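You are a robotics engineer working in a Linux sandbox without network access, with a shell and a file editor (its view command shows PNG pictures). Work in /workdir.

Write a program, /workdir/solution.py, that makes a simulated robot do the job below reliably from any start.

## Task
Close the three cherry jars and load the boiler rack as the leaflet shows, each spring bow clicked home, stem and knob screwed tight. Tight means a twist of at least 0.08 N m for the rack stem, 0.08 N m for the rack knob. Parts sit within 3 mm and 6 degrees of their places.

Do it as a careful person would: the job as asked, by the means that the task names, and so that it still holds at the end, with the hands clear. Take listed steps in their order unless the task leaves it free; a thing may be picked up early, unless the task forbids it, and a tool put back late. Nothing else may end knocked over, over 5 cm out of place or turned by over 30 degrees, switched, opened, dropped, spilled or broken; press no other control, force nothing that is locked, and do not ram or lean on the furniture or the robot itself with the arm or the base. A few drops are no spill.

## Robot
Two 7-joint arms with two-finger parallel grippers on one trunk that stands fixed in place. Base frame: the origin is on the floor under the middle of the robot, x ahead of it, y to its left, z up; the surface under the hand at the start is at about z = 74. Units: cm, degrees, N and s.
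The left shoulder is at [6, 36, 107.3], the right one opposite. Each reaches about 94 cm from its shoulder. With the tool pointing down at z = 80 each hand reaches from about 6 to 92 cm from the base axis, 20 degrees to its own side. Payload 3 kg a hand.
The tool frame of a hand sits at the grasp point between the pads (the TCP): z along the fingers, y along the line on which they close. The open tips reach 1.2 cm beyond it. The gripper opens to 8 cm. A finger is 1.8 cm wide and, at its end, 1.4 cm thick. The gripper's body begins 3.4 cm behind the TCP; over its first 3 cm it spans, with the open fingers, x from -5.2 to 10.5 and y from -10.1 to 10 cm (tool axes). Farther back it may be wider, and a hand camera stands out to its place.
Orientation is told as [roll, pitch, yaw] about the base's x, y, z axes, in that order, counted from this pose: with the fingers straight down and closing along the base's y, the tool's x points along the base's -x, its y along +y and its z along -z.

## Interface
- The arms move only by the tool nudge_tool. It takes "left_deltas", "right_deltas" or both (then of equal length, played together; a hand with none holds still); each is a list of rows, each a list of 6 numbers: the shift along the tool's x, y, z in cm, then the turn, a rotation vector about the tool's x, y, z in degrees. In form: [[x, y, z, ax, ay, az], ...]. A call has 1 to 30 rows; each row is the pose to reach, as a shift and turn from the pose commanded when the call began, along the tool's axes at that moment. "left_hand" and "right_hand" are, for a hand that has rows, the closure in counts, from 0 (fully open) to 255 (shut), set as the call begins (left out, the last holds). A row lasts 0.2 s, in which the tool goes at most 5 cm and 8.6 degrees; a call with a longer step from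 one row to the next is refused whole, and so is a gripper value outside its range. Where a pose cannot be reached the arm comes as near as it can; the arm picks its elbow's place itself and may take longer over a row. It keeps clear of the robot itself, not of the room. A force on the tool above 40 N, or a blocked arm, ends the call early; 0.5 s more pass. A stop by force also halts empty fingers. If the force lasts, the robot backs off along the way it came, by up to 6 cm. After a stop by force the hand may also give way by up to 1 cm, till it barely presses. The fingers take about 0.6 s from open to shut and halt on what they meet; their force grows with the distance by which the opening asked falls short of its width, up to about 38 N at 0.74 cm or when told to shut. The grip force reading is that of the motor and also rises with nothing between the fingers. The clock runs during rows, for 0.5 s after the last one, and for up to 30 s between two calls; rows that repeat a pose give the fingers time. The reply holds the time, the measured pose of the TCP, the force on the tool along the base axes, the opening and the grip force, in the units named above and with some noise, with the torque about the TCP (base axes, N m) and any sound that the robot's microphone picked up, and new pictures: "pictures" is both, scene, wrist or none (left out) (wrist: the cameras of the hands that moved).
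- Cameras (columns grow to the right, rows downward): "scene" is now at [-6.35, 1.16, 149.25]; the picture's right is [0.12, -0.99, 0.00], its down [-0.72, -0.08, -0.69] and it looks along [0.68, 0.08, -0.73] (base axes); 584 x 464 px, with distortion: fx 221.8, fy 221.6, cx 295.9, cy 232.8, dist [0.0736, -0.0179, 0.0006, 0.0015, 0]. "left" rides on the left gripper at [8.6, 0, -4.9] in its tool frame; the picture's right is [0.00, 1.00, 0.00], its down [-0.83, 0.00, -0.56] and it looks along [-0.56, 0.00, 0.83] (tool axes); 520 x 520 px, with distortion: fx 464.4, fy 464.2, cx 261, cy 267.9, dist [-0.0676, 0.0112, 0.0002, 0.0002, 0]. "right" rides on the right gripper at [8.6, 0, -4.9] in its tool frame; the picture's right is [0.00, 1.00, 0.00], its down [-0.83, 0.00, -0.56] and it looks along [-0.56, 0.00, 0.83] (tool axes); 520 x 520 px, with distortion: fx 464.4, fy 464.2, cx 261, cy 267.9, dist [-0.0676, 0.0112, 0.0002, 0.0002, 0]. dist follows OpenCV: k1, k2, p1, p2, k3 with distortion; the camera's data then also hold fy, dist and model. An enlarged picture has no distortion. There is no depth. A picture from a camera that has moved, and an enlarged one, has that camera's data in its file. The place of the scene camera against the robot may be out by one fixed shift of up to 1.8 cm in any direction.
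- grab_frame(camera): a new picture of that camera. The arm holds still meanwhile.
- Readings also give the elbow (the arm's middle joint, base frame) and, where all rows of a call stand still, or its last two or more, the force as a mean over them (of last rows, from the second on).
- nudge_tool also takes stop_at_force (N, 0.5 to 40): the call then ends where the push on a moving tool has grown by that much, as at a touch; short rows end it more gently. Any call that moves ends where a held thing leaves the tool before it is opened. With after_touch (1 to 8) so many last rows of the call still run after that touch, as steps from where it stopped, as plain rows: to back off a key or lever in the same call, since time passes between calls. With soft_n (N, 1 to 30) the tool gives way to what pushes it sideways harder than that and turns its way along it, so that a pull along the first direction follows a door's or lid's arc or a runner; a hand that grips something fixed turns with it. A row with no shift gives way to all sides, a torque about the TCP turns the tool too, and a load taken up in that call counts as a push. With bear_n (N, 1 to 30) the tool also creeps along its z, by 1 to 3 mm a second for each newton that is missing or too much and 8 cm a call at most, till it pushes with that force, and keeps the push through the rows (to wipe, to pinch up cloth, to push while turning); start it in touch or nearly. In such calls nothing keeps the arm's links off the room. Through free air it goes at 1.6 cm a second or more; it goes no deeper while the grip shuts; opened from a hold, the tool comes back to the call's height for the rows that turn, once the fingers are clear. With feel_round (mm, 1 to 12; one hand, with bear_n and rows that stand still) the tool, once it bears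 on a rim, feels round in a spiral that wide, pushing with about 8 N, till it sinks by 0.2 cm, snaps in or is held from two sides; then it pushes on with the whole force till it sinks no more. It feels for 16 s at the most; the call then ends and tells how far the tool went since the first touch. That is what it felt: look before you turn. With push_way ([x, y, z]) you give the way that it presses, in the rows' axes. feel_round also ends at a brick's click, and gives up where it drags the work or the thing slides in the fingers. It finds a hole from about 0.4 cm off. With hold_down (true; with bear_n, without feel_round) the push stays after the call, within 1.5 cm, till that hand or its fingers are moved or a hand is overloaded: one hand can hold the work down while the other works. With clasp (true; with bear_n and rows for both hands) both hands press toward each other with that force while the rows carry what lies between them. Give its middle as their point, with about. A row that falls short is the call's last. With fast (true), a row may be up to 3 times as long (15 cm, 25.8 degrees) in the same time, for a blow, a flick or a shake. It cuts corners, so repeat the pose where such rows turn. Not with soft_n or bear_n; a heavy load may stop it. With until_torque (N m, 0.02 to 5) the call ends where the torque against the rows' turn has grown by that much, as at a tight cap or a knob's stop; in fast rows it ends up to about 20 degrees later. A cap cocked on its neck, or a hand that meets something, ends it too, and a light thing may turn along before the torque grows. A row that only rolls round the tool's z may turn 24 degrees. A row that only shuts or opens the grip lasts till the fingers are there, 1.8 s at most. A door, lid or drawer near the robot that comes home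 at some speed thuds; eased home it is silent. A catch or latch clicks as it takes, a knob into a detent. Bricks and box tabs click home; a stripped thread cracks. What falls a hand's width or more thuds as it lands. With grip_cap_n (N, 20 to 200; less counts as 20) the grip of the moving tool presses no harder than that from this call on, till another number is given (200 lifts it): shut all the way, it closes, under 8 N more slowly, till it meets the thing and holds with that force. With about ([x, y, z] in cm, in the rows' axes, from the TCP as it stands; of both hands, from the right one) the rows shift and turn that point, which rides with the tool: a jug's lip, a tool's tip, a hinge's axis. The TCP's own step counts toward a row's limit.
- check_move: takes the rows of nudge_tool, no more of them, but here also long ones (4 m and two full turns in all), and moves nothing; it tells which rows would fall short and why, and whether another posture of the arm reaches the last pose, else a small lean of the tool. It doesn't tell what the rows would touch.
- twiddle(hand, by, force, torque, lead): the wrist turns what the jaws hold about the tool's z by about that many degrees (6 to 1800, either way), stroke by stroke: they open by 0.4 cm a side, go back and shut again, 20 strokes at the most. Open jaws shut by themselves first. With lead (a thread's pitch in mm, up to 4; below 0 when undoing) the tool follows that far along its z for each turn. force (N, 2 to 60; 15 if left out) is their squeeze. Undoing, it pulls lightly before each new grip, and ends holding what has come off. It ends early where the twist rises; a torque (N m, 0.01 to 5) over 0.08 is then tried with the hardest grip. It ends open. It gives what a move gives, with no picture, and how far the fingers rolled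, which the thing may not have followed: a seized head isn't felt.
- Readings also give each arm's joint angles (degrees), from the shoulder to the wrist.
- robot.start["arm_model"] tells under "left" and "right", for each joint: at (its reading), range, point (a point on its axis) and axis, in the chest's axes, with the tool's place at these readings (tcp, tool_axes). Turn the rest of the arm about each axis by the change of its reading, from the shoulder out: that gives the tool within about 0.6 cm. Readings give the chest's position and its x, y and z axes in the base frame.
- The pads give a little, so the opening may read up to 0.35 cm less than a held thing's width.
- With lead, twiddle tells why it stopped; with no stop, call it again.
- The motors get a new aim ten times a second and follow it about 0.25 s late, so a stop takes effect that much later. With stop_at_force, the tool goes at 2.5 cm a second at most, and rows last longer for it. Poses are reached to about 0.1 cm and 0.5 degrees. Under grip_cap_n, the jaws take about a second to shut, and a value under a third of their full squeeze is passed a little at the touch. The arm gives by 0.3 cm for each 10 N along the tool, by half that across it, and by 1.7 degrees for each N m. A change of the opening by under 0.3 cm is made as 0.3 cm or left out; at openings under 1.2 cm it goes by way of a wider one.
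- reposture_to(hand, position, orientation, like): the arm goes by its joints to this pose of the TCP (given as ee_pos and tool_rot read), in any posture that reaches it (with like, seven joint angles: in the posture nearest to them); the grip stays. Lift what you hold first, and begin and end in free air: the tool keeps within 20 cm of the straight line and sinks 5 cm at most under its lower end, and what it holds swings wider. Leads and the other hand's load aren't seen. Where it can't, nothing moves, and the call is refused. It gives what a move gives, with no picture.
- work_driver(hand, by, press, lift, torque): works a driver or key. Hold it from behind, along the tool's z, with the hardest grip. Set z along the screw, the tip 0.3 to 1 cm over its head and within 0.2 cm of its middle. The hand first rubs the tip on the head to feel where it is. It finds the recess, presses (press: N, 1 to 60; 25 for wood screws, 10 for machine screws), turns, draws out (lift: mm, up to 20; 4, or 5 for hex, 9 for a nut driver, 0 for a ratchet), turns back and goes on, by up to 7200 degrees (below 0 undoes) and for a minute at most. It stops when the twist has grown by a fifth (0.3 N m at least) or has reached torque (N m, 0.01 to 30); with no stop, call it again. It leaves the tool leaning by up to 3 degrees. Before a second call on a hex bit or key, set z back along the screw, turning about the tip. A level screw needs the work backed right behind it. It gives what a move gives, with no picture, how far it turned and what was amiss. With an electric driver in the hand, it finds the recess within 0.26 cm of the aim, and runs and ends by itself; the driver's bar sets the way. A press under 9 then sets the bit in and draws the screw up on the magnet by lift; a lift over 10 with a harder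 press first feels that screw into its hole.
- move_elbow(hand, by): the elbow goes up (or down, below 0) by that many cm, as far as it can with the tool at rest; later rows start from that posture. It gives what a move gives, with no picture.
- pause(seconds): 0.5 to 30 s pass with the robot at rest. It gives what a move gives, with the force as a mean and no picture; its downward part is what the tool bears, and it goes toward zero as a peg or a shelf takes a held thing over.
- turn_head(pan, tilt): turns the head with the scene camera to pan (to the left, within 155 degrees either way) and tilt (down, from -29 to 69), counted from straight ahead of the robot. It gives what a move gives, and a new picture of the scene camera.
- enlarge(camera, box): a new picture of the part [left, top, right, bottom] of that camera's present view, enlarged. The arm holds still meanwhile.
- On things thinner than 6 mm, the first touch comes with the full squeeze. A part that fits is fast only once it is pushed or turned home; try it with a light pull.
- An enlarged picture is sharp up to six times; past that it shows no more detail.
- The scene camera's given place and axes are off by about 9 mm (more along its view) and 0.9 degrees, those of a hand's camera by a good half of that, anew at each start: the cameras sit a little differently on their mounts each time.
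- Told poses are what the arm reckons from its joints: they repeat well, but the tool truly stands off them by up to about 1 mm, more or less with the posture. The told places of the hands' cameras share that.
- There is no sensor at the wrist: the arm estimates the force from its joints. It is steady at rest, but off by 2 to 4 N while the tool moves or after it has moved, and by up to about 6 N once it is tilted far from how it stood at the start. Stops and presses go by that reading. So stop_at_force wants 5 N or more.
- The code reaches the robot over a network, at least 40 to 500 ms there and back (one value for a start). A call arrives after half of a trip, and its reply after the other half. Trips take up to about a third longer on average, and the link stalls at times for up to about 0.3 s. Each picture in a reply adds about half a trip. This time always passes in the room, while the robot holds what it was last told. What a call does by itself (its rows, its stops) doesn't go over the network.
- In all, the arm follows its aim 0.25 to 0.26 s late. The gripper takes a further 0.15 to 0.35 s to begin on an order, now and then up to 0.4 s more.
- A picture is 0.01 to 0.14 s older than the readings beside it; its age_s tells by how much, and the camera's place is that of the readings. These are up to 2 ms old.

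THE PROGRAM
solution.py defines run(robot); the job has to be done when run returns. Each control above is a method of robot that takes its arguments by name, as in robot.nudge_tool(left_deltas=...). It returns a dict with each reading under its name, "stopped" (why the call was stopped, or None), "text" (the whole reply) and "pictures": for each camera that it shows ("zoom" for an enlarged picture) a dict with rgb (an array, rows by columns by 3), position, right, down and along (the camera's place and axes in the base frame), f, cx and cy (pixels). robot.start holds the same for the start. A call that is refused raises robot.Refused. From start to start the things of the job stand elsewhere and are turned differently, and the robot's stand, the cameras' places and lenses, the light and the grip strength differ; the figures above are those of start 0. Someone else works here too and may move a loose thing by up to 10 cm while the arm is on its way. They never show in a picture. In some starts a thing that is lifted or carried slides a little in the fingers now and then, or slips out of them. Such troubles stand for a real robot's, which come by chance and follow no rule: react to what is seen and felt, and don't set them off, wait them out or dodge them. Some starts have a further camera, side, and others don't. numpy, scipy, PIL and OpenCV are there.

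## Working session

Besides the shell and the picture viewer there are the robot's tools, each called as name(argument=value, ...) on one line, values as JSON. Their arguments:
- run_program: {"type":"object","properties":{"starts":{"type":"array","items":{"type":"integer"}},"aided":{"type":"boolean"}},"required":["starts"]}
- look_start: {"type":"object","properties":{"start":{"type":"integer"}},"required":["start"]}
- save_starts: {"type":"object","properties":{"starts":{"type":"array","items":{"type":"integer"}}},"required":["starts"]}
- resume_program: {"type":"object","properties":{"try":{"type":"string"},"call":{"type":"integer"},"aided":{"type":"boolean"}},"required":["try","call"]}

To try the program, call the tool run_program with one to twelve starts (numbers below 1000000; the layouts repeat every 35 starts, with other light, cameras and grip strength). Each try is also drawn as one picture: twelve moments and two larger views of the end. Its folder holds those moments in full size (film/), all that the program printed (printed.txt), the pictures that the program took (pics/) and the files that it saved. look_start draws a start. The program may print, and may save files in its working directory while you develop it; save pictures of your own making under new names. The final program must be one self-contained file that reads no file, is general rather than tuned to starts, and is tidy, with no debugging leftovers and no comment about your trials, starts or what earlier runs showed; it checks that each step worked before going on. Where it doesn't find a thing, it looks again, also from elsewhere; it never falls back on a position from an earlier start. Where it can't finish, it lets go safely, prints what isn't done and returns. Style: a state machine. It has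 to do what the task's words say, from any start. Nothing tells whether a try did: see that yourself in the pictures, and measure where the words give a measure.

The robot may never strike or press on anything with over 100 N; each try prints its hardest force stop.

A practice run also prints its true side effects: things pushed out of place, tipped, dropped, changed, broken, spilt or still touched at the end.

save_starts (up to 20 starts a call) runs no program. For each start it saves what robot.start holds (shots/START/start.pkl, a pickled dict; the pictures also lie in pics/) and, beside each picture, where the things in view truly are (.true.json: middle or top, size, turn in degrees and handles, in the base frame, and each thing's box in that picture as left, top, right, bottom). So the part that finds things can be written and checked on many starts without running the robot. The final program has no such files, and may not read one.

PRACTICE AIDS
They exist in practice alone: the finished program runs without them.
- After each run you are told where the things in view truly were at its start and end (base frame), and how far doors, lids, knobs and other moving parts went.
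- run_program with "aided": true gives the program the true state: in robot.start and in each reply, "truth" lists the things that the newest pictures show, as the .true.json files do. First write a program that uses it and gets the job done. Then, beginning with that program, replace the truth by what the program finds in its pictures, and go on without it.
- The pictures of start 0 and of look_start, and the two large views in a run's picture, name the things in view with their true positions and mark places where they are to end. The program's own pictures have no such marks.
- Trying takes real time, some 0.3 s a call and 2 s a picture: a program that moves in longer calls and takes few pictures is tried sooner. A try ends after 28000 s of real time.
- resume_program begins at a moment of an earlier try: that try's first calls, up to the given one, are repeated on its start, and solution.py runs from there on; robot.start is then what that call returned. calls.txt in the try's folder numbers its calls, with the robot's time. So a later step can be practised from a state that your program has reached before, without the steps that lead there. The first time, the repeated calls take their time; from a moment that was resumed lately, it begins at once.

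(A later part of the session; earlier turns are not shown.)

run_program(starts=[145390,380102,430190,133143,493574,579472,270641,565397])

```text
start 145390: the program ran to its end; ended at 1372 s after 479 calls; force stops 0; side effects: none; picture: runs/047_start145390/film.png
truly, at the start (base frame, cm): boiler rack middle [57.9, 3.7, 76.3], turned 179.0 degrees; cherry jar middle [42.1, 38.7, 78.1], turned -177.0 degrees; rubber ring middle [47.9, -14.9, 76.5], turned 175.0 degrees; glass lid middle [56.8, -15.7, 77.0], turned -95.0 degrees; cherry jar middle [41.5, 15.7, 78.1], turned -62.0 degrees; rubber ring middle [47.2, -23.4, 76.5], turned 175.0 degrees; glass lid middle [56.1, -24.1, 77.0], turned -95.0 degrees; cherry jar middle [53.3, 35.5, 78.1], turned -82.0 degrees; rubber ring middle [46.5, -31.9, 76.5], turned 175.0 degrees; glass lid middle [55.4, -32.6, 77.0], turned -95.0 degrees; boiler thermometer middle [72.4, 37.5, 84.2], turned -119.0 degrees; spring bow middle [71.2, -37.6, 74.6], turned 117.0 degrees; spring bow middle [74.9, -2.1, 74.6], turned -107.0 degrees; spring bow middle [77.6, -26.1, 74.6], turned 42.0 degrees; rack stem middle [65.6, 25.3, 83.1], turned -119.0 degrees; rack knob middle [69.0, 31.4, 78.1], turned -119.0 degrees
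truly, at the end (base frame, cm): boiler rack middle [57.9, 3.8, 76.3], turned 179.0 degrees; cherry jar middle [53.3, 6.7, 79.3], turned 145.0 degrees; rubber ring middle [63.4, 6.6, 82.7], turned 30.0 degrees; glass lid middle [58.0, -1.8, 83.4], turned -133.0 degrees; cherry jar middle [58.0, -1.8, 79.3], turned -101.0 degrees; rubber ring middle [52.9, 6.9, 82.7], turned 150.0 degrees; glass lid middle [63.0, 6.5, 83.4], turned -43.0 degrees; cherry jar middle [63.0, 6.4, 79.3], turned -30.0 degrees; rubber ring middle [58.0, -2.3, 82.7], turned -90.0 degrees; glass lid middle [53.2, 6.7, 83.4], turned 29.0 degrees; boiler thermometer middle [51.6, 0.2, 83.4], turned 157.0 degrees; spring bow middle [53.3, 6.7, 83.3], turned 59.0 degrees; spring bow middle [58.0, -1.8, 83.3], turned -1.0 degrees; spring bow middle [63.0, 6.4, 83.3], turned 119.0 degrees; rack stem middle [57.9, 3.8, 82.9], turned 95.0 degrees; rack knob middle [57.9, 3.8, 90.9], turned 166.0 degrees
The jars are closed, the rack is loaded.

start 380102: the program ran to its end; ended at 1436 s after 523 calls; force stops 0; side effects: none; picture: runs/047_start380102/film.png
truly, at the start (base frame, cm): boiler rack middle [55.5, 5.4, 76.3], turned 171.0 degrees; cherry jar middle [59.7, 30.5, 78.1], turned 168.0 degrees; rubber ring middle [48.1, -16.6, 76.5], turned -152.0 degrees; glass lid middle [55.9, -12.3, 77.0], turned -62.0 degrees; cherry jar middle [67.6, 24.4, 78.1], turned 91.0 degrees; rubber ring middle [52.1, -24.0, 76.5], turned -152.0 degrees; glass lid middle [59.9, -19.8, 77.0], turned -62.0 degrees; cherry jar middle [38.7, 19.6, 78.1], turned 110.0 degrees; rubber ring middle [56.1, -31.5, 76.5], turned -152.0 degrees; glass lid middle [64.0, -27.3, 77.0],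 turned -62.0 degrees; boiler thermometer middle [76.4, 25.2, 84.2], turned -92.0 degrees; spring bow middle [78.5, -1.8, 74.6], turned -144.0 degrees; spring bow middle [92.9, -32.9, 74.6], turned 8.0 degrees; spring bow middle [69.9, -43.0, 74.6], turned -141.0 degrees; rack stem middle [76.0, 11.2, 83.1], turned -92.0 degrees; rack knob middle [76.2, 18.2, 78.1], turned -92.0 degrees
truly, at the end (base frame, cm): boiler rack middle [55.4, 5.4, 76.3], turned 171.0 degrees; cherry jar middle [54.6, -0.2, 79.3], turned -172.0 degrees; rubber ring middle [61.3, 7.5, 82.7], turned 21.0 degrees; glass lid middle [60.9, 7.4, 83.4], turned 177.0 degrees; cherry jar middle [60.8, 7.3, 79.3], turned -77.0 degrees; rubber ring middle [54.6, -0.7, 82.7], turned -99.0 degrees; glass lid middle [54.7, -0.2, 83.4], turned -130.0 degrees; cherry jar middle [51.2, 9.0, 79.3], turned -161.0 degrees; rubber ring middle [50.8, 9.3, 82.7], turned 141.0 degrees; glass lid middle [51.2, 9.1, 83.4], turned -122.0 degrees; boiler thermometer middle [48.5, 2.8, 83.4], turned -109.0 degrees; spring bow middle [60.8, 7.3, 83.3], turned 111.0 degrees; spring bow middle [51.2, 9.0, 83.3], turned -129.0 degrees; spring bow middle [54.6, -0.2, 83.3], turned -9.0 degrees; rack stem middle [55.4, 5.4, 82.9], turned 22.0 degrees; rack knob middle [55.4, 5.4, 90.9], turned 112.0 degrees
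The jars are closed, the rack is loaded.

start 430190: the program ran to its end; ended at 1487 s after 537 calls; force stops 0; side effects: none; picture: runs/047_start430190/film.png
truly, at the start (base frame, cm): boiler rack middle [64.9, 14.2, 76.3], turned -164.0 degrees; cherry jar middle [80.7, 48.6, 78.1], turned 94.0 degrees; rubber ring middle [50.2, -8.4, 76.5], turned -171.0 degrees; glass lid middle [59.0, -7.1, 77.0], turned -81.0 degrees; cherry jar middle [53.0, 40.9, 78.1], turned 176.0 degrees; rubber ring middle [51.5, -16.8, 76.5], turned -171.0 degrees; glass lid middle [60.3, -15.5, 77.0], turned -81.0 degrees; cherry jar middle [45.9, 13.6, 78.1], turned -156.0 degrees; rubber ring middle [52.8, -25.2, 76.5], turned -171.0 degrees; glass lid middle [61.7, -23.9, 77.0], turned -81.0 degrees; boiler thermometer middle [66.9, 50.0, 84.2], turned -78.0 degrees; spring bow middle [80.7, -3.2, 74.6], turned -96.0 degrees; spring bow middle [78.8, -21.1, 74.6], turned 10.0 degrees; spring bow middle [86.7, -12.8, 74.6], turned 24.0 degrees; rack stem middle [69.8, 36.3, 83.1], turned -78.0 degrees; rack knob middle [68.3, 43.2, 78.1], turned -78.0 degrees
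truly, at the end (base frame, cm): boiler rack middle [64.9, 14.3, 76.3], turned -164.0 degrees; cherry jar middle [59.6, 15.8, 79.3], turned 87.0 degrees; rubber ring middle [66.6, 8.4, 82.7], turned -74.0 degrees; glass lid middle [68.9, 18.3, 83.4], turned -28.0 degrees; cherry jar middle [68.9, 18.3, 79.3], turned -139.0 degrees; rubber ring middle [69.2, 18.6, 82.7], turned 46.0 degrees; glass lid middle [59.5, 15.8, 83.4], turned -52.0 degrees; cherry jar middle [66.5, 8.9, 79.3], turned 130.0 degrees; rubber ring middle [59.0, 15.9, 82.7], turned 167.0 degrees; glass lid middle [66.6, 8.9, 83.4], turned -157.0 degrees; boiler thermometer middle [59.9, 9.0, 83.4], turned -67.0 degrees; spring bow middle [59.6, 15.8, 83.3], turned -104.0 degrees; spring bow middle [68.9, 18.3, 83.3], turned 136.0 degrees; spring bow middle [66.5, 8.9, 83.3], turned 15.0 degrees; rack stem middle [64.9, 14.3, 82.9], turned 123.0 degrees; rack knob middle [64.9, 14.3, 90.9], turned 168.0 degrees
The jars are closed, the rack is loaded.

start 133143: the program ran to its end; ended at 1528 s after 541 calls; force stops 0; side effects: none; picture: runs/047_start133143/film.png
truly, at the start (base frame, cm): boiler rack middle [56.4, 13.5, 76.3], turned -99.0 degrees; cherry jar middle [31.4, 19.0, 78.1], turned -170.0 degrees; rubber ring middle [45.3, -2.9, 76.5], turned 178.0 degrees; glass lid middle [54.2, -3.1, 77.0], turned -92.0 degrees; cherry jar middle [46.0, 37.2, 78.1], turned -82.0 degrees; rubber ring middle [45.1, -11.4, 76.5], turned 178.0 degrees; glass lid middle [54.0, -11.6, 77.0], turned -92.0 degrees; cherry jar middle [45.1, 52.5, 78.1], turned -90.0 degrees; rubber ring middle [44.8, -19.9, 76.5], turned 178.0 degrees; glass lid middle [53.7, -20.1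, 77.0], turned -92.0 degrees; boiler thermometer middle [54.8, 43.4, 84.2], turned -77.0 degrees; spring bow middle [72.0, 16.6, 74.6], turned 115.0 degrees; spring bow middle [65.2, -26.0, 74.6], turned 59.0 degrees; spring bow middle [77.7, -13.0, 74.6], turned 141.0 degrees; rack stem middle [58.0, 29.8, 83.1], turned -77.0 degrees; rack knob middle [56.4, 36.6, 78.1], turned -77.0 degrees
truly, at the end (base frame, cm): boiler rack middle [56.4, 13.5, 76.3], turned -99.0 degrees; cherry jar middle [53.0, 9.3, 79.3], turned 174.0 degrees; rubber ring middle [54.3, 19.3, 82.7], turned 112.0 degrees; glass lid middle [52.9, 9.3, 83.4], turned -120.0 degrees; cherry jar middle [54.5, 18.8, 79.3], turned -151.0 degrees; rubber ring middle [62.5, 12.5, 82.7], turned -9.0 degrees; glass lid middle [54.6, 18.8, 83.4], turned -54.0 degrees; cherry jar middle [62.0, 12.6, 79.3], turned -25.0 degrees; rubber ring middle [52.7, 8.9, 82.7], turned -129.0 degrees; glass lid middle [62.0, 12.6, 83.4], turned -146.0 degrees; boiler thermometer middle [59.0, 6.6, 83.4], turned -168.0 degrees; spring bow middle [53.0, 9.3, 83.3], turned 141.0 degrees; spring bow middle [54.5, 18.8, 83.3], turned 21.0 degrees; spring bow middle [62.0, 12.6, 83.3], turned 81.0 degrees; rack stem middle [56.4, 13.5, 82.9], turned -21.0 degrees; rack knob middle [56.4, 13.5, 90.9], turned -141.0 degrees
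locate: the bow isn't where it was
The jars are closed, the rack is loaded.

start 493574: the program ran to its end; ended at 1337 s after 457 calls; force stops 0; side effects: none; picture: runs/047_start493574/film.png
truly, at the start (base frame, cm): boiler rack middle [64.5, -3.9, 76.3], turned -18.0 degrees; cherry jar middle [41.0, 16.9, 78.1], turned 133.0 degrees; rubber ring middle [45.3, -26.5, 76.5], turned 172.0 degrees; glass lid middle [54.1, -27.8, 77.0], turned -98.0 degrees; cherry jar middle [77.1, 32.0, 78.1], turned -29.0 degrees; rubber ring middle [44.1, -34.9, 76.5], turned 172.0 degrees; glass lid middle [52.9, -36.2, 77.0], turned -98.0 degrees; cherry jar middle [76.9, 16.3, 78.1], turned 51.0 degrees; rubber ring middle [42.9, -43.4, 76.5], turned 172.0 degrees; glass lid middle [51.7, -44.6, 77.0], turned -98.0 degrees; boiler thermometer middle [60.6, 29.9, 84.2], turned -106.0 degrees; spring bow middle [75.5, -26.5, 74.6], turned 103.0 degrees; spring bow middle [66.9, -43.4, 74.6], turned -158.0 degrees; spring bow middle [68.8, -18.6, 74.6], turned 178.0 degrees; rack stem middle [56.6, 16.4, 83.1], turned -106.0 degrees; rack knob middle [58.6, 23.1, 78.1], turned -106.0 degrees
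truly, at the end (base frame, cm): boiler rack middle [64.4, -3.9, 76.3], turned -18.0 degrees; cherry jar middle [68.3, -8.1, 79.3], turned -110.0 degrees; rubber ring middle [66.4, 2.0, 82.7], turned 72.0 degrees; glass lid middle [68.3, -8.1, 83.4], turned 13.0 degrees; cherry jar middle [66.3, 1.5, 79.3], turned 156.0 degrees; rubber ring middle [58.6, -5.2, 82.7], turned -168.0 degrees; glass lid middle [59.1, -5.1, 83.4], turned -137.0 degrees; cherry jar middle [59.1, -5.1, 79.3], turned -72.0 degrees; rubber ring middle [68.7, -8.5, 82.7], turned -48.0 degrees; glass lid middle [66.3, 1.5, 83.4], turned 28.0 degrees; boiler thermometer middle [71.6, -2.4, 83.4], turned 48.0 degrees; spring bow middle [68.3, -8.1, 83.3], turned 42.0 degrees; spring bow middle [59.1, -5.1, 83.3], turned 101.0 degrees; spring bow middle [66.3, 1.5, 83.3], turned -18.0 degrees; rack stem middle [64.4, -3.9, 82.9], turned -90.0 degrees; rack knob middle [64.4, -3.9, 90.9], turned 133.0 degrees
The jars are closed, the rack is loaded.

start 579472: the program ran to its end; ended at 1354 s after 500 calls; force stops 0; side effects: none; picture: runs/047_start579472/film.png
truly, at the start (base frame, cm): boiler rack middle [69.6, 0.0, 76.3], turned 1.0 degrees; cherry jar middle [46.0, 7.6, 78.1], turned 128.0 degrees; rubber ring middle [59.4, -22.3, 76.5], turned 180.0 degrees; glass lid middle [68.3, -22.3, 77.0], turned -90.0 degrees; cherry jar middle [82.4, 24.4, 78.1], turned 1.0 degrees; rubber ring middle [59.3, -30.8, 76.5], turned 180.0 degrees; glass lid middle [68.2, -30.8, 77.0], turned -90.0 degrees; cherry jar middle [57.0, 22.5, 78.1], turned -18.0 degrees; rubber ring middle [59.3, -39.3, 76.5], turned 180.0 degrees; glass lid middle [68.2, -39.3, 77.0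], turned -90.0 degrees; boiler thermometer middle [71.0, 35.6, 84.2], turned -83.0 degrees; spring bow middle [78.2, -14.8, 76.7], turned -6.0 degrees; spring bow middle [36.7, -24.0, 74.6], turned -114.0 degrees; spring bow middle [88.3, -18.5, 74.6], turned 98.0 degrees; rack stem middle [72.8, 21.7, 83.1], turned -83.0 degrees; rack knob middle [71.9, 28.7, 78.1], turned -83.0 degrees
truly, at the end (base frame, cm): boiler rack middle [69.6, 0.0, 76.3], turned 1.0 degrees; cherry jar middle [65.0, -2.8, 79.3], turned -21.0 degrees; rubber ring middle [64.6, -3.1, 82.7], turned -149.0 degrees; glass lid middle [74.6, -2.6, 83.4], turned -97.0 degrees; cherry jar middle [69.7, 5.7, 79.3], turned 62.0 degrees; rubber ring middle [69.6, 6.2, 82.7], turned 91.0 degrees; glass lid middle [69.7, 5.7, 83.4], turned -74.0 degrees; cherry jar middle [74.7, -2.6, 79.3], turned -16.0 degrees; rubber ring middle [75.1, -2.9, 82.7], turned -30.0 degrees; glass lid middle [65.0, -2.7, 83.4], turned 143.0 degrees; boiler thermometer middle [76.0, 3.8, 83.4], turned 169.0 degrees; spring bow middle [74.7, -2.6, 83.3], turned 61.0 degrees; spring bow middle [69.7, 5.7, 83.3], turned -179.0 degrees; spring bow middle [65.0, -2.8, 83.3], turned 121.0 degrees; rack stem middle [69.6, 0.0, 82.9], turned -43.0 degrees; rack knob middle [69.6, 0.0, 90.9], turned -146.0 degrees
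The jars are closed, the rack is loaded.

start 270641: the program ran to its end; ended at 1235 s after 463 calls; force stops 0; side effects: none; picture: runs/047_start270641/film.png
truly, at the start (base frame, cm): boiler rack middle [45.7, 23.6, 76.3], turned 130.0 degrees; cherry jar middle [73.6, 16.5, 78.1], turned 93.0 degrees; rubber ring middle [50.0, -10.5, 76.5], turned 178.0 degrees; glass lid middle [58.9, -10.9, 77.0], turned -92.0 degrees; cherry jar middle [72.6, 36.0, 78.1], turned 7.0 degrees; rubber ring middle [49.7, -19.0, 76.5], turned 178.0 degrees; glass lid middle [58.6, -19.4, 77.0], turned -92.0 degrees; cherry jar middle [47.5, 43.4, 78.1], turned -62.0 degrees; rubber ring middle [49.3, -27.5, 76.5], turned 178.0 degrees; glass lid middle [58.2, -27.8, 77.0], turned -92.0 degrees; boiler thermometer middle [63.4, 31.9, 84.2], turned -87.0 degrees; spring bow middle [73.4, -28.0, 74.6], turned 173.0 degrees; spring bow middle [65.1, -0.5, 74.6], turned 154.0 degrees; spring bow middle [37.6, -15.7, 74.6], turned 63.0 degrees; rack stem middle [64.2, 17.9, 83.1], turned -87.0 degrees; rack knob middle [63.8, 24.9, 78.1], turned -87.0 degrees
truly, at the end (base frame, cm): boiler rack middle [45.7, 23.6, 76.3], turned 130.0 degrees; cherry jar middle [51.1, 21.6, 79.3], turned -9.0 degrees; rubber ring middle [41.0, 19.9, 82.7], turned -142.0 degrees; glass lid middle [51.1, 21.6, 83.4], turned -50.0 degrees; cherry jar middle [41.5, 20.1, 79.3], turned -43.0 degrees; rubber ring middle [51.5, 21.4, 82.7], turned -21.0 degrees; glass lid middle [44.8, 29.2, 83.4], turned -51.0 degrees; cherry jar middle [44.8, 29.2, 79.3], turned -90.0 degrees; rubber ring middle [44.7, 29.7, 82.7], turned 99.0 degrees; glass lid middle [41.5, 20.1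, 83.4], turned 77.0 degrees; boiler thermometer middle [38.8, 26.1, 83.4], turned -99.0 degrees; spring bow middle [51.1, 21.6, 83.3], turned 70.0 degrees; spring bow middle [44.8, 29.2, 83.3], turned -171.0 degrees; spring bow middle [41.5, 20.1, 83.3], turned -50.0 degrees; rack stem middle [45.7, 23.6, 82.9], turned -123.0 degrees; rack knob middle [45.7, 23.6, 90.9], turned -165.0 degrees
The jars are closed, the rack is loaded.

start 565397: the program ran to its end; ended at 1819 s after 641 calls; force stops 0; side effects: none; picture: runs/047_start565397/film.png
truly, at the start (base frame, cm): boiler rack middle [55.9, 10.7, 76.3], turned -153.0 degrees; cherry jar middle [51.0, 32.2, 78.1], turned 132.0 degrees; rubber ring middle [64.3, -11.5, 76.5], turned -175.0 degrees; glass lid middle [73.2, -10.8, 77.0], turned -85.0 degrees; cherry jar middle [76.1, 9.3, 78.1], turned -16.0 degrees; rubber ring middle [65.0, -20.0, 76.5], turned -175.0 degrees; glass lid middle [73.9, -19.2, 77.0], turned -85.0 degrees; cherry jar middle [85.8, 34.6, 78.1], turned 40.0 degrees; rubber ring middle [65.7, -28.4, 76.5], turned -175.0 degrees; glass lid middle [74.6, -27.7, 77.0], turned -85.0 degrees; boiler thermometer middle [73.1, 39.2, 84.2], turned -84.0 degrees; spring bow middle [90.8, -24.8, 74.6], turned 39.0 degrees; spring bow middle [52.7, -12.9, 74.6], turned -84.0 degrees; spring bow middle [82.7, -0.8, 74.6], turned -33.0 degrees; rack stem middle [74.6, 25.3, 83.1], turned -84.0 degrees; rack knob middle [73.9, 32.3, 78.1], turned -84.0 degrees
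truly, at the end (base frame, cm): boiler rack middle [55.8, 10.7, 76.3], turned -153.0 degrees; cherry jar middle [50.4, 11.0, 79.3], turned 61.0 degrees; rubber ring middle [58.8, 5.3, 82.7], turned -63.0 degrees; glass lid middle [58.6, 5.7, 83.4], turned 87.0 degrees; cherry jar middle [58.5, 5.7, 79.3], turned -72.0 degrees; rubber ring middle [59.3, 15.8, 82.7], turned 57.0 degrees; glass lid middle [59.1, 15.4, 83.4], turned -21.0 degrees; cherry jar middle [59.1, 15.4, 79.3], turned -91.0 degrees; rubber ring middle [49.9, 11.0, 82.7], turned 178.0 degrees; glass lid middle [50.3, 11.1, 83.4], turned 126.0 degrees; boiler thermometer middle [51.9, 4.6, 83.4], turned -64.0 degrees; spring bow middle [58.5, 5.7, 83.3], turned 27.0 degrees; spring bow middle [50.4, 11.0, 83.3], turned 87.0 degrees; spring bow middle [59.1, 15.4, 83.3], turned -33.0 degrees; rack stem middle [55.8, 10.7, 82.9], turned 43.0 degrees; rack knob middle [55.8, 10.7, 90.9], turned 89.0 degrees
grasp: stopped in row 7 (right hand): the held thing left the tool; the commanded pose is now the measured one
carry: stopped in row 4 (left hand): the held thing left the tool; the commanded pose is now the measured one
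The jars are closed, the rack is loaded.
```

View /workdir/runs/047_start565397/film.png

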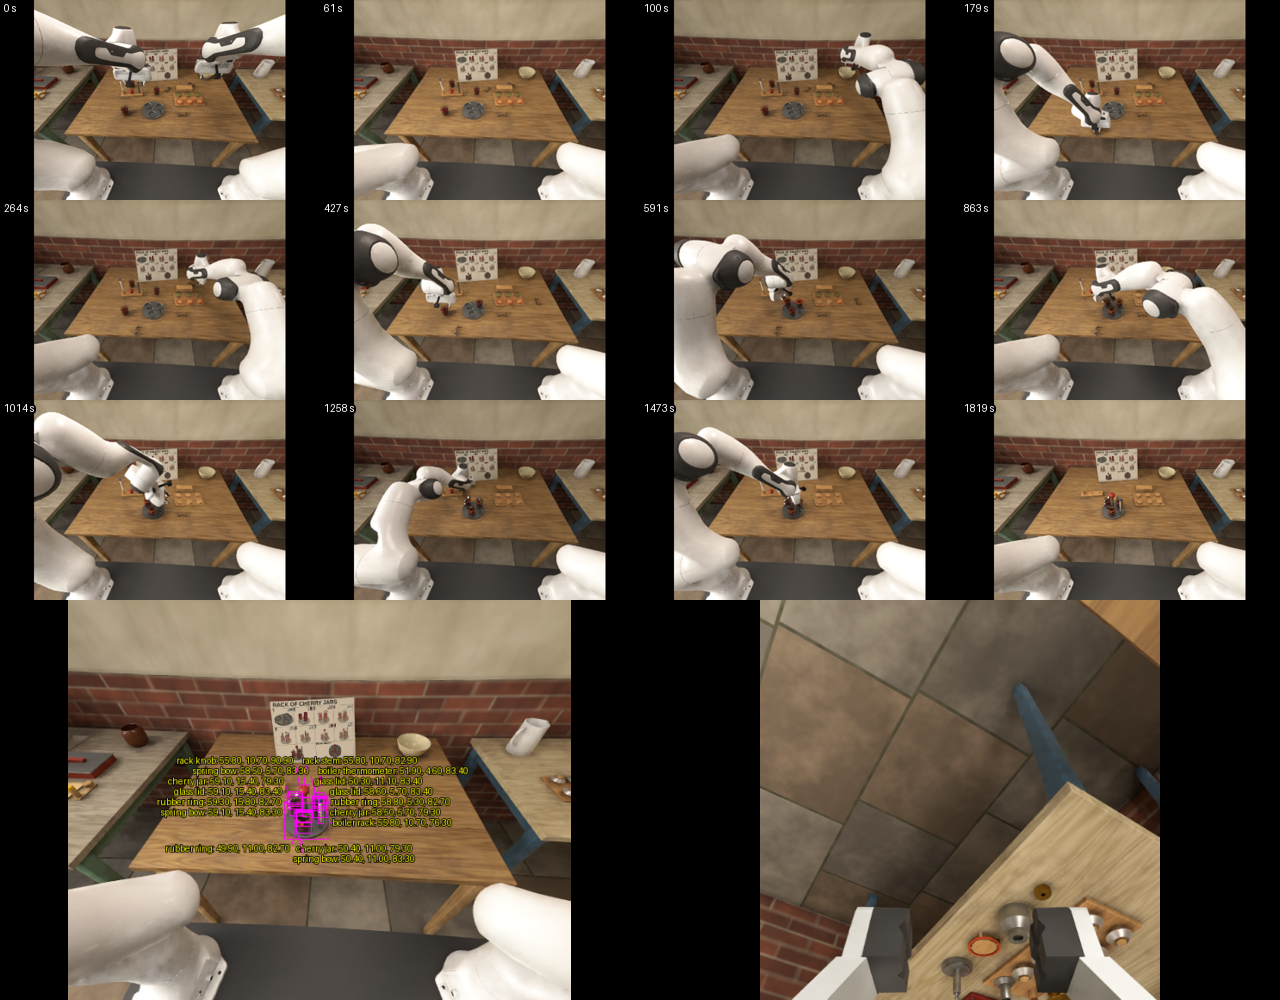

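```bash
cd /workdir; cmp solution.py dev/final_f.py && echo same; grep -n -i -E "trial|runs/|start [0-9]|layout|debug|truth|open\(|todo|earlier|practice" solution.py; grep -n "print(" solution.py; grep -n "#" solution.py | grep -v -- "-----" | cut -c1-150
```

```text
same
569:    trials = values + 0.01 * np.eye(len(values) + 1, len(values), -1)
570:    pixels, normals = trace(seen, shift_of(trials))
665:    values, support = adjust([seen], lambda trial: shift_of(trial) @ back, spans, values)
718:    values = least_squares(lambda trial: np.append(misfit(trial), 0.1 * trial[:6]), np.zeros(9)).x
841:    trials = [(1.7 if sits(pose, seats) else 1.3 if sits(pose, homes) else 1,
843:    trials += [(1.1, fit_all(bare, shape, pose, known, 0))
844:               for pose in [levelled(shape, found.pose) for _, found in trials]
846:    trials += [(2.8, fit_all(bare, shape, seat, known, 0)) for seat in seats if shape is LID]
855:    odds, found = max(trials, key=lambda trial: merit(*trial))
1766:                print(f"{state.__name__}: {snag}")
1919:            print(f"A {shape.name} can't be found.")
2006:                print(f"No hand can get a {shape.name} to its place.")
2241:        print(f"Not in place: {undone}." if undone else "The jars are closed, the rack is loaded.")
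25:# Poses. All helpers also take stacks of values.
93:DOWN = move(ay=180)  # the tool with its fingers straight down
98:# Solid models
226:# Directions all round, from which a shape may be seen.
282:# The rack's x points to the thermometer's socket; a collar's x points outward.
305:# A bow's origin is the middle of the flat that presses on the lid; its feet point down.
324:# Fixtures, with the places of the parts on them.
350:# The hand in the tool's frame, as low and high corners; a finger counts from its pad.
362:# Seeing
366:# Colours as log(red / green), log(green / blue) and log(green), each against the table's wood:
367:# the middle, then the tolerance.
383:Fit = namedtuple("Fit", "pose support colour share")  # share: how much of it is in view
538:    # Edges count for more the fewer there are that run the same way.
578:    extents = np.abs(axes).sum(1) * rates  # in pixels, along axes that move the edges independently
682:    for other, at in screens:  # leave out the places behind and beneath other things
723:# Finding a part that may lie any way up
726:NEAR_EDGE, FAR_EDGE = 28.5, 94  # the x between which a part is on the table and within reach
752:    # A part rests where no small tipping would let it sink any lower.
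755:    stable[:None if shape.period else 1, [0, -1], 0] = True  # upright or upside down, once each
840:    # The odds favour a home, a flat rest, and a seat, where a part shows little: a lid hardly.
858:    if shape in RODS and lean(pose) > 87 and rise < 0.8:  # lower than anything it could lie on
864:# Arms
868:NEAREST, FARTHEST = 26.0, 71.3  # from the shoulder to the wrist
869:ROLL_SPAN = 152.0               # of the last joint, either way from its middle
884:        self.bias = np.eye(4)  # from the tool's told pose to the one that its camera's implies
891:        self.emptied = False  # whether something has slipped out since the jaws were last set
892:        self.balks = 0        # how many moves have fallen short since the arm was last unwound
917:    # What the arm can reach
937:        # The wrist can't bend back against the elbow's way; then only its sideways bend counts.
953:    # Paths
995:    # Moves
1008:            # Rows count from the commanded pose, which the readings give only roughly.
1074:# What stands where, and the room that it leaves for the hands
1079:# What to look for and in which order, how clear a find has to be, and how each thing rests.
1179:    # Finding things
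1214:            if shape is BOW:  # its colours are those of a bow on the bare table
1237:        bare_rim = thing.shape is RING and found.colour < 0.1  # a jar's has the edges of a ring
1273:    # Keeping clear of them
1330:# How each part is held, and where it goes
1348:        self.rests = inv(spun).reshape(-1, 4, 4).repeat(len(skews), 0)  # with the hand's side up
1357:ROD_TILTS = [0, -30, 30, -45, 45]  # a rod slips into the pads' groove from lesser tilts
1380:# A ring that lies on something flat is taken with the very tips.
1382:# A part that lies on its side or upside down is taken so and given to the other hand.
1394:# Where none of that can be done, a part is first laid down elsewhere: a bow pinched by its
1395:# strip, a ring by its wall.
1411:# An upright rod is taken from the side and above, so that the same hand can lay it flat.
1415:# In the leaflet's order: what each part goes on and where, how far above that place it first
1416:# meets it, the push (N) that puts it home, how far short of home that push may seem to end, and
1417:# the depth that is then left to screw.
1430:HEMMED_IN = 18  # the cost of a grasp that has no room
1481:        self.failed = []  # tool poses at which a grasp came to nothing
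1557:                # A ring held the other way round is hard to see; other parts go on at any spin.
1580:        plumb = spots[:, None] @ move(z=1.5, az=[0, 180]) @ DOWN  # as it will be taken up again
1601:            if part.shape in RODS:  # a rod swings wide as it turns square to the pads
1710:                # Each hand comes from its own side, and as far as may be from above.
1729:# The job
1734:# The last joint's roll and the tool's tilt, for views of one spot from three sides.
1736:# The same with the distance, for the views that calibrate a hand's camera.
1739:MOVED = 10.0  # the doubt about a thing that someone has moved
1740:FAINT = 0.15  # how well a stray part has to show at least
1741:THREAD_PITCH, TIGHT = 1.25, 0.12  # mm and N m
1742:MOST_SETBACKS, MOST_PLANS = 9, 14  # between one part in its place and the next
1754:        self.finder = self.search  # the state that is next to look for what is missing
1755:        self.last_seen = {}        # where that was, by shape
1756:        self.clicked = set()       # the jars on which a bow has clicked
1772:    # Helpers
1865:    # States: finding things
1915:            # The more has gone wrong, the clearer a find has to be to end the search.
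2010:    # States: one part
2112:        if part.shape in RODS:  # it may slide far along its axis and still look much the same
2204:    # States: when something goes wrong, and at the end
```

run_program(starts=[700001,700006,700011,700016,700020,700022,700026,700031])

```text
start 700001: the program ran to its end; ended at 1522 s after 536 calls; force stops 0; side effects: none; picture: runs/048_start700001/film.png
truly, at the start (base frame, cm): boiler rack middle [61.4, 6.9, 76.3], turned 97.0 degrees; cherry jar middle [55.4, 39.1, 78.1], turned 10.0 degrees; rubber ring middle [50.2, -10.2, 76.5], turned 158.0 degrees; glass lid middle [58.5, -13.6, 77.0], turned -112.0 degrees; cherry jar middle [63.3, 27.9, 78.1], turned -168.0 degrees; rubber ring middle [47.0, -18.0, 76.5], turned 158.0 degrees; glass lid middle [55.2, -21.4, 77.0], turned -112.0 degrees; cherry jar middle [81.9, 28.8, 78.1], turned -8.0 degrees; rubber ring middle [43.8, -25.9, 76.5], turned 158.0 degrees; glass lid middle [52.0, -29.3, 77.0], turned -112.0 degrees; boiler thermometer middle [74.0, 37.0, 84.2], turned -90.0 degrees; spring bow middle [81.9, -2.0, 74.6], turned 121.0 degrees; spring bow middle [53.3, -39.9, 74.6], turned 33.0 degrees; spring bow middle [86.4, -19.5, 74.6], turned -137.0 degrees; rack stem middle [74.0, 23.0, 83.1], turned -90.0 degrees; rack knob middle [74.0, 30.0, 78.1], turned -90.0 degrees
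truly, at the end (base frame, cm): boiler rack middle [61.4, 6.9, 76.3], turned 97.0 degrees; cherry jar middle [63.7, 12.0, 79.3], turned 17.0 degrees; rubber ring middle [55.4, 6.0, 82.7], turned -172.0 degrees; glass lid middle [64.8, 2.3, 83.4], turned -23.0 degrees; cherry jar middle [55.9, 6.1, 79.3], turned 35.0 degrees; rubber ring middle [65.1, 1.9, 82.7], turned -52.0 degrees; glass lid middle [56.0, 6.1, 83.4], turned 82.0 degrees; cherry jar middle [64.8, 2.3, 79.3], turned 149.0 degrees; rubber ring middle [63.8, 12.5, 82.7], turned 70.0 degrees; glass lid middle [63.7, 12.0, 83.4], turned -155.0 degrees; boiler thermometer middle [57.1, 12.7, 83.4], turned 179.0 degrees; spring bow middle [64.8, 2.3, 83.3], turned 37.0 degrees; spring bow middle [63.7, 12.0, 83.3], turned -23.0 degrees; spring bow middle [55.9, 6.1, 83.3], turned -83.0 degrees; rack stem middle [61.4, 6.9, 82.9], turned -156.0 degrees; rack knob middle [61.4, 6.9, 90.9], turned 129.0 degrees
locate: the jar isn't where it was
The jars are closed, the rack is loaded.

start 700006: the program ran to its end; ended at 1210 s after 449 calls; force stops 0; side effects: none; picture: runs/048_start700006/film.png
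truly, at the start (base frame, cm): boiler rack middle [53.3, 22.2, 76.3], turned -62.0 degrees; cherry jar middle [74.5, 8.5, 78.1], turned -170.0 degrees; rubber ring middle [58.8, -3.5, 76.5], turned 180.0 degrees; glass lid middle [67.7, -3.5, 77.0], turned -90.0 degrees; cherry jar middle [63.3, 43.3, 78.1], turned -137.0 degrees; rubber ring middle [58.8, -12.0, 76.5], turned 180.0 degrees; glass lid middle [67.7, -12.0, 77.0], turned -90.0 degrees; cherry jar middle [73.7, 18.6, 78.1], turned 108.0 degrees; rubber ring middle [58.8, -20.5, 76.5], turned 180.0 degrees; glass lid middle [67.7, -20.5, 77.0], turned -90.0 degrees; boiler thermometer middle [76.5, 50.0, 84.2], turned -91.0 degrees; spring bow middle [81.7, -21.9, 74.6], turned 119.0 degrees; spring bow middle [50.1, 2.4, 74.6], turned 74.0 degrees; spring bow middle [65.8, -28.5, 74.6], turned -147.0 degrees; rack stem middle [76.3, 36.1, 83.1], turned -91.0 degrees; rack knob middle [76.4, 43.1, 78.1], turned -91.0 degrees
truly, at the end (base frame, cm): boiler rack middle [53.2, 22.2, 76.3], turned -62.0 degrees; cherry jar middle [58.3, 24.8, 79.3], turned 30.0 degrees; rubber ring middle [48.2, 25.4, 82.7], turned 148.0 degrees; glass lid middle [58.3, 24.8, 83.4], turned 170.0 degrees; cherry jar middle [48.6, 25.2, 79.3], turned 116.0 degrees; rubber ring middle [53.2, 16.0, 82.7], turned -91.0 degrees; glass lid middle [53.2, 16.5, 83.4], turned -152.0 degrees; cherry jar middle [53.2, 16.5, 79.3], turned 106.0 degrees; rubber ring middle [58.8, 25.0, 82.7], turned 27.0 degrees; glass lid middle [48.7, 25.1, 83.4], turned -175.0 degrees; boiler thermometer middle [59.5, 18.2, 83.4], turned 5.0 degrees; spring bow middle [53.2, 16.5, 83.3], turned -2.0 degrees; spring bow middle [48.6, 25.2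, 83.3], turned 58.0 degrees; spring bow middle [58.3, 24.8, 83.3], turned -62.0 degrees; rack stem middle [53.2, 22.2, 82.9], turned 15.0 degrees; rack knob middle [53.2, 22.2, 90.9], turned 9.0 degrees
The jars are closed, the rack is loaded.

start 700011: the program ran to its end; ended at 1505 s after 497 calls; force stops 0; side effects: none; picture: runs/048_start700011/film.png
truly, at the start (base frame, cm): boiler rack middle [71.3, -3.0, 76.3], turned -4.0 degrees; cherry jar middle [54.2, 39.1, 78.1], turned 82.0 degrees; rubber ring middle [60.1, -22.7, 76.5], turned -177.0 degrees; glass lid middle [69.0, -22.1, 77.0], turned -87.0 degrees; cherry jar middle [56.1, 11.6, 78.1], turned -104.0 degrees; rubber ring middle [60.6, -31.2, 76.5], turned -177.0 degrees; glass lid middle [69.5, -30.6, 77.0], turned -87.0 degrees; cherry jar middle [78.6, 40.6, 78.1], turned -42.0 degrees; rubber ring middle [61.1, -39.6, 76.5], turned -177.0 degrees; glass lid middle [70.0, -39.1, 77.0], turned -87.0 degrees; boiler thermometer middle [73.7, 26.4, 84.2], turned -104.0 degrees; spring bow middle [86.2, -33.5, 74.6], turned 44.0 degrees; spring bow middle [49.4, -5.9, 74.6], turned 94.0 degrees; spring bow middle [40.4, -9.0, 74.6], turned -160.0 degrees; rack stem middle [70.2, 12.8, 83.1], turned -104.0 degrees; rack knob middle [71.9, 19.6, 78.1], turned -104.0 degrees
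truly, at the end (base frame, cm): boiler rack middle [71.3, -2.9, 76.3], turned -4.0 degrees; cherry jar middle [66.3, -5.4, 79.3], turned -103.0 degrees; rubber ring middle [65.9, -5.6, 82.7], turned -154.0 degrees; glass lid middle [71.8, 2.7, 83.4], turned 21.0 degrees; cherry jar middle [76.0, -6.0, 79.3], turned -123.0 degrees; rubber ring middle [71.9, 3.2, 82.7], turned 86.0 degrees; glass lid middle [66.4, -5.4, 83.4], turned -129.0 degrees; cherry jar middle [71.8, 2.7, 79.3], turned -92.0 degrees; rubber ring middle [76.5, -6.3, 82.7], turned -32.0 degrees; glass lid middle [76.0, -6.1, 83.4], turned -163.0 degrees; boiler thermometer middle [77.9, 0.3, 83.4], turned -139.0 degrees; spring bow middle [66.3, -5.4, 83.3], turned 115.0 degrees; spring bow middle [76.0, -6.0, 83.3], turned 56.0 degrees; spring bow middle [71.8, 2.7, 83.3], turned 176.0 degrees; rack stem middle [71.3, -2.9, 82.9], turned -61.0 degrees; rack knob middle [71.3, -2.9, 90.9], turned 88.0 degrees
The jars are closed, the rack is loaded.

start 700016: the program ran to its end; ended at 1377 s after 498 calls; force stops 0; side effects: none; picture: runs/048_start700016/film.png
truly, at the start (base frame, cm): boiler rack middle [69.1, 14.2, 76.3], turned 170.0 degrees; cherry jar middle [81.6, 59.0, 78.1], turned 174.0 degrees; rubber ring middle [51.2, -6.2, 76.5], turned -171.0 degrees; glass lid middle [60.0, -4.9, 77.0], turned -81.0 degrees; cherry jar middle [52.6, 36.8, 78.1], turned 11.0 degrees; rubber ring middle [52.5, -14.6, 76.5], turned -171.0 degrees; glass lid middle [61.3, -13.3, 77.0], turned -81.0 degrees; cherry jar middle [42.3, 42.4, 78.1], turned 165.0 degrees; rubber ring middle [53.8, -23.0, 76.5], turned -171.0 degrees; glass lid middle [62.6, -21.7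, 77.0], turned -81.0 degrees; boiler thermometer middle [67.2, 48.0, 84.2], turned -79.0 degrees; spring bow middle [60.5, -32.9, 74.6], turned 39.0 degrees; spring bow middle [86.4, -9.5, 74.6], turned -123.0 degrees; spring bow middle [81.8, -25.0, 74.6], turned 54.0 degrees; rack stem middle [69.8, 34.2, 83.1], turned -79.0 degrees; rack knob middle [68.5, 41.1, 78.1], turned -79.0 degrees
truly, at the end (base frame, cm): boiler rack middle [69.0, 14.2, 76.3], turned 170.0 degrees; cherry jar middle [68.2, 8.7, 79.3], turned 10.0 degrees; rubber ring middle [64.4, 18.0, 82.7], turned 140.0 degrees; glass lid middle [64.8, 17.7, 83.4], turned 179.0 degrees; cherry jar middle [64.8, 17.7, 79.3], turned 84.0 degrees; rubber ring middle [68.1, 8.2, 82.7], turned -100.0 degrees; glass lid middle [74.4, 16.0, 83.4], turned 125.0 degrees; cherry jar middle [74.4, 16.1, 79.3], turned -175.0 degrees; rubber ring middle [74.9, 16.2, 82.7], turned 20.0 degrees; glass lid middle [68.2, 8.7, 83.4], turned -167.0 degrees; boiler thermometer middle [62.2, 11.6, 83.4], turned -20.0 degrees; spring bow middle [68.2, 8.7, 83.3], turned -10.0 degrees; spring bow middle [64.8, 17.7, 83.3], turned 50.0 degrees; spring bow middle [74.4, 16.1, 83.3], turned 110.0 degrees; rack stem middle [69.0, 14.2, 82.9], turned 7.0 degrees; rack knob middle [69.0, 14.2, 90.9], turned 161.0 degrees
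locate: the jar isn't where it was
The jars are closed, the rack is loaded.

start 700020: the program ran to its end; ended at 1603 s after 545 calls; force stops 0; side effects: none; picture: runs/048_start700020/film.png
truly, at the start (base frame, cm): boiler rack middle [69.9, 10.2, 76.3], turned -10.0 degrees; cherry jar middle [62.6, 26.5, 78.1], turned 53.0 degrees; rubber ring middle [60.8, -10.4, 76.5], turned 158.0 degrees; glass lid middle [69.0, -13.6, 77.0], turned -112.0 degrees; cherry jar middle [47.1, 33.7, 78.1], turned -22.0 degrees; rubber ring middle [57.6, -18.3, 76.5], turned 158.0 degrees; glass lid middle [65.9, -21.5, 77.0], turned -112.0 degrees; cherry jar middle [66.1, 50.5, 78.1], turned 176.0 degrees; rubber ring middle [54.5, -26.2, 76.5], turned 158.0 degrees; glass lid middle [62.8, -29.4, 77.0], turned -112.0 degrees; boiler thermometer middle [72.5, 41.8, 84.2], turned -76.0 degrees; spring bow middle [85.5, -3.9, 74.6], turned 84.0 degrees; spring bow middle [50.8, 17.6, 74.6], turned -39.0 degrees; spring bow middle [54.0, 6.7, 74.6], turned -64.0 degrees; rack stem middle [75.9, 28.2, 83.1], turned -76.0 degrees; rack knob middle [74.2, 35.0, 78.1], turned -76.0 degrees
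truly, at the end (base frame, cm): boiler rack middle [69.8, 10.2, 76.3], turned -10.0 degrees; cherry jar middle [70.9, 15.7, 79.3], turned 21.0 degrees; rubber ring middle [64.3, 8.1, 82.7], turned -159.0 degrees; glass lid middle [70.9, 15.7, 83.4], turned -136.0 degrees; cherry jar middle [74.3, 6.5, 79.3], turned -85.0 degrees; rubber ring middle [74.6, 6.2, 82.7], turned -39.0 degrees; glass lid middle [64.7, 8.3, 83.4], turned 43.0 degrees; cherry jar middle [64.7, 8.2, 79.3], turned 54.0 degrees; rubber ring middle [71.0, 16.2, 82.7], turned 80.0 degrees; glass lid middle [74.2, 6.5, 83.4], turned 103.0 degrees; boiler thermometer middle [76.7, 12.6, 83.4], turned 162.0 degrees; spring bow middle [74.3, 6.5, 83.3], turned 50.0 degrees; spring bow middle [64.7, 8.2, 83.3], turned -69.0 degrees; spring bow middle [70.9, 15.7, 83.3], turned -10.0 degrees; rack stem middle [69.8, 10.2, 82.9], turned -143.0 degrees; rack knob middle [69.8, 10.2, 90.9], turned 168.0 degrees
The jars are closed, the rack is loaded.

start 700022: the program ran to its end; ended at 1473 s after 537 calls; force stops 0; side effects: none; picture: runs/048_start700022/film.png
truly, at the start (base frame, cm): boiler rack middle [69.0, -5.0, 76.3], turned -90.0 degrees; cherry jar middle [55.0, 18.4, 78.1], turned -8.0 degrees; rubber ring middle [48.1, -23.4, 76.5], turned -170.0 degrees; glass lid middle [56.9, -21.9, 77.0], turned -80.0 degrees; cherry jar middle [47.5, 9.4, 78.1], turned 9.0 degrees; rubber ring middle [49.5, -31.8, 76.5], turned -170.0 degrees; glass lid middle [58.3, -30.3, 77.0], turned -80.0 degrees; cherry jar middle [57.1, 32.9, 78.1], turned -18.0 degrees; rubber ring middle [50.9, -40.2, 76.5], turned -170.0 degrees; glass lid middle [59.7, -38.7, 77.0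], turned -80.0 degrees; boiler thermometer middle [73.6, 26.3, 84.2], turned -117.0 degrees; spring bow middle [89.2, -29.9, 74.6], turned -53.0 degrees; spring bow middle [50.6, -5.6, 74.6], turned -34.0 degrees; spring bow middle [84.7, -0.5, 74.6], turned 81.0 degrees; rack stem middle [67.2, 13.8, 83.1], turned -117.0 degrees; rack knob middle [70.4, 20.0, 78.1], turned -117.0 degrees
truly, at the end (base frame, cm): boiler rack middle [69.0, -5.0, 76.3], turned -90.0 degrees; cherry jar middle [66.3, -9.8, 79.3], turned -113.0 degrees; rubber ring middle [66.1, -10.2, 82.7], turned -120.0 degrees; glass lid middle [66.4, -9.8, 83.4], turned -103.0 degrees; cherry jar middle [74.7, -5.0, 79.3], turned 137.0 degrees; rubber ring middle [75.3, -5.0, 82.7], turned 0.0 degrees; glass lid middle [74.8, -5.0, 83.4], turned -50.0 degrees; cherry jar middle [66.3, -0.2, 79.3], turned 102.0 degrees; rubber ring middle [66.1, 0.3, 82.7], turned 119.0 degrees; glass lid middle [66.4, -0.2, 83.4], turned -37.0 degrees; boiler thermometer middle [72.7, -11.3, 83.4], turned -125.0 degrees; spring bow middle [74.7, -5.0, 83.3], turned 90.0 degrees; spring bow middle [66.3, -0.2, 83.3], turned -150.0 degrees; spring bow middle [66.3, -9.8, 83.3], turned 150.0 degrees; rack stem middle [69.0, -5.0, 82.9], turned -70.0 degrees; rack knob middle [69.0, -5.0, 90.9], turned 110.0 degrees
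The jars are closed, the rack is loaded.

start 700026: the program ran to its end; ended at 1511 s after 620 calls; force stops 0; side effects: none; picture: runs/048_start700026/film.png
truly, at the start (base frame, cm): boiler rack middle [44.0, 24.3, 76.3], turned 65.0 degrees; cherry jar middle [59.5, 58.0, 78.1], turned -23.0 degrees; rubber ring middle [47.0, -8.7, 76.5], turned -165.0 degrees; glass lid middle [55.5, -6.3, 77.0], turned -75.0 degrees; cherry jar middle [47.2, 42.9, 78.1], turned 62.0 degrees; rubber ring middle [49.2, -16.9, 76.5], turned -165.0 degrees; glass lid middle [57.8, -14.5, 77.0], turned -75.0 degrees; cherry jar middle [77.9, 53.4, 78.1], turned -99.0 degrees; rubber ring middle [51.5, -25.1, 76.5], turned -165.0 degrees; glass lid middle [60.1, -22.7, 77.0], turned -75.0 degrees; boiler thermometer middle [63.5, 42.0, 84.2], turned -88.0 degrees; spring bow middle [83.5, -18.7, 74.6], turned -119.0 degrees; spring bow middle [69.5, 6.5, 74.6], turned 71.0 degrees; spring bow middle [73.0, 16.6, 74.6], turned 106.0 degrees; rack stem middle [64.1, 28.0, 83.1], turned -88.0 degrees; rack knob middle [63.8, 35.0, 78.1], turned -88.0 degrees
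truly, at the end (base frame, cm): boiler rack middle [44.0, 24.3, 76.3], turned 65.0 degrees; cherry jar middle [44.7, 18.8, 79.3], turned -137.0 degrees; rubber ring middle [38.5, 27.0, 82.7], turned 155.0 degrees; glass lid middle [44.6, 18.8, 83.4], turned 51.0 degrees; cherry jar middle [38.9, 26.8, 79.3], turned 15.0 degrees; rubber ring middle [44.7, 18.3, 82.7], turned -85.0 degrees; glass lid middle [38.8, 26.8, 83.4], turned -73.0 degrees; cherry jar middle [48.7, 27.5, 79.3], turned 124.0 degrees; rubber ring middle [49.1, 27.8, 82.7], turned 36.0 degrees; boiler thermometer middle [63.5, 42.0, 84.2], turned -88.0 degrees; spring bow middle [48.7, 27.5, 83.3], turned -55.0 degrees; spring bow middle [44.7, 18.8, 83.3], turned -175.0 degrees; spring bow middle [38.9, 26.8, 83.3], turned -115.0 degrees; rack stem middle [42.3, 25.0, 76.0], turned 151.0 degrees; rack knob middle [63.8, 35.0, 78.1], turned -88.0 degrees
grasp: stopped in row 7 (left hand): the held thing left the tool; the commanded pose is now the measured one
carry: the stem has slipped out
No hand can get a stem to its place.
Not in place: 1 x stem, 1 x knob, 1 x thermometer.

start 700031: the program ran to its end; ended at 1384 s after 502 calls; force stops 0; side effects: none; picture: runs/048_start700031/film.png
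truly, at the start (base frame, cm): boiler rack middle [46.1, -3.9, 76.3], turned -14.0 degrees; cherry jar middle [88.6, 23.3, 78.1], turned -130.0 degrees; rubber ring middle [54.9, -28.3, 76.5], turned -176.0 degrees; glass lid middle [63.8, -27.6, 77.0], turned -86.0 degrees; cherry jar middle [65.1, -5.0, 78.1], turned -76.0 degrees; rubber ring middle [55.5, -36.8, 76.5], turned -176.0 degrees; glass lid middle [64.4, -36.1, 77.0], turned -86.0 degrees; cherry jar middle [38.2, 26.1, 78.1], turned -40.0 degrees; rubber ring middle [56.2, -45.3, 76.5], turned -176.0 degrees; glass lid middle [65.1, -44.6, 77.0], turned -86.0 degrees; boiler thermometer middle [77.9, 23.6, 84.2], turned -96.0 degrees; spring bow middle [65.8, 11.4, 74.6], turned 32.0 degrees; spring bow middle [76.3, -0.8, 74.6], turned -160.0 degrees; spring bow middle [82.0, -41.0, 74.6], turned 38.0 degrees; rack stem middle [76.3, 9.7, 83.1], turned -96.0 degrees; rack knob middle [77.1, 16.6, 78.1], turned -96.0 degrees
truly, at the end (base frame, cm): boiler rack middle [46.0, -3.9, 76.3], turned -15.0 degrees; cherry jar middle [40.7, -5.4, 79.3], turned -108.0 degrees; rubber ring middle [47.6, 2.1, 82.7], turned 75.0 degrees; glass lid middle [50.1, -8.0, 83.4], turned 172.0 degrees; cherry jar middle [50.1, -7.9, 79.3], turned 120.0 degrees; rubber ring middle [40.3, -5.5, 82.7], turned -165.0 degrees; glass lid middle [40.7, -5.5, 83.4], turned 57.0 degrees; cherry jar middle [47.5, 1.6, 79.3], turned -100.0 degrees; rubber ring middle [50.4, -8.2, 82.7], turned -44.0 degrees; glass lid middle [47.6, 1.7, 83.4], turned 177.0 degrees; boiler thermometer middle [53.0, -1.8, 83.4], turned 139.0 degrees; spring bow middle [47.5, 1.6, 83.3], turned 165.0 degrees; spring bow middle [50.1, -7.9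, 83.3], turned 45.0 degrees; spring bow middle [40.7, -5.4, 83.3], turned -74.0 degrees; rack stem middle [46.0, -3.9, 82.9], turned -148.0 degrees; rack knob middle [46.0, -3.9, 90.9], turned -77.0 degrees
The jars are closed, the rack is loaded.
```

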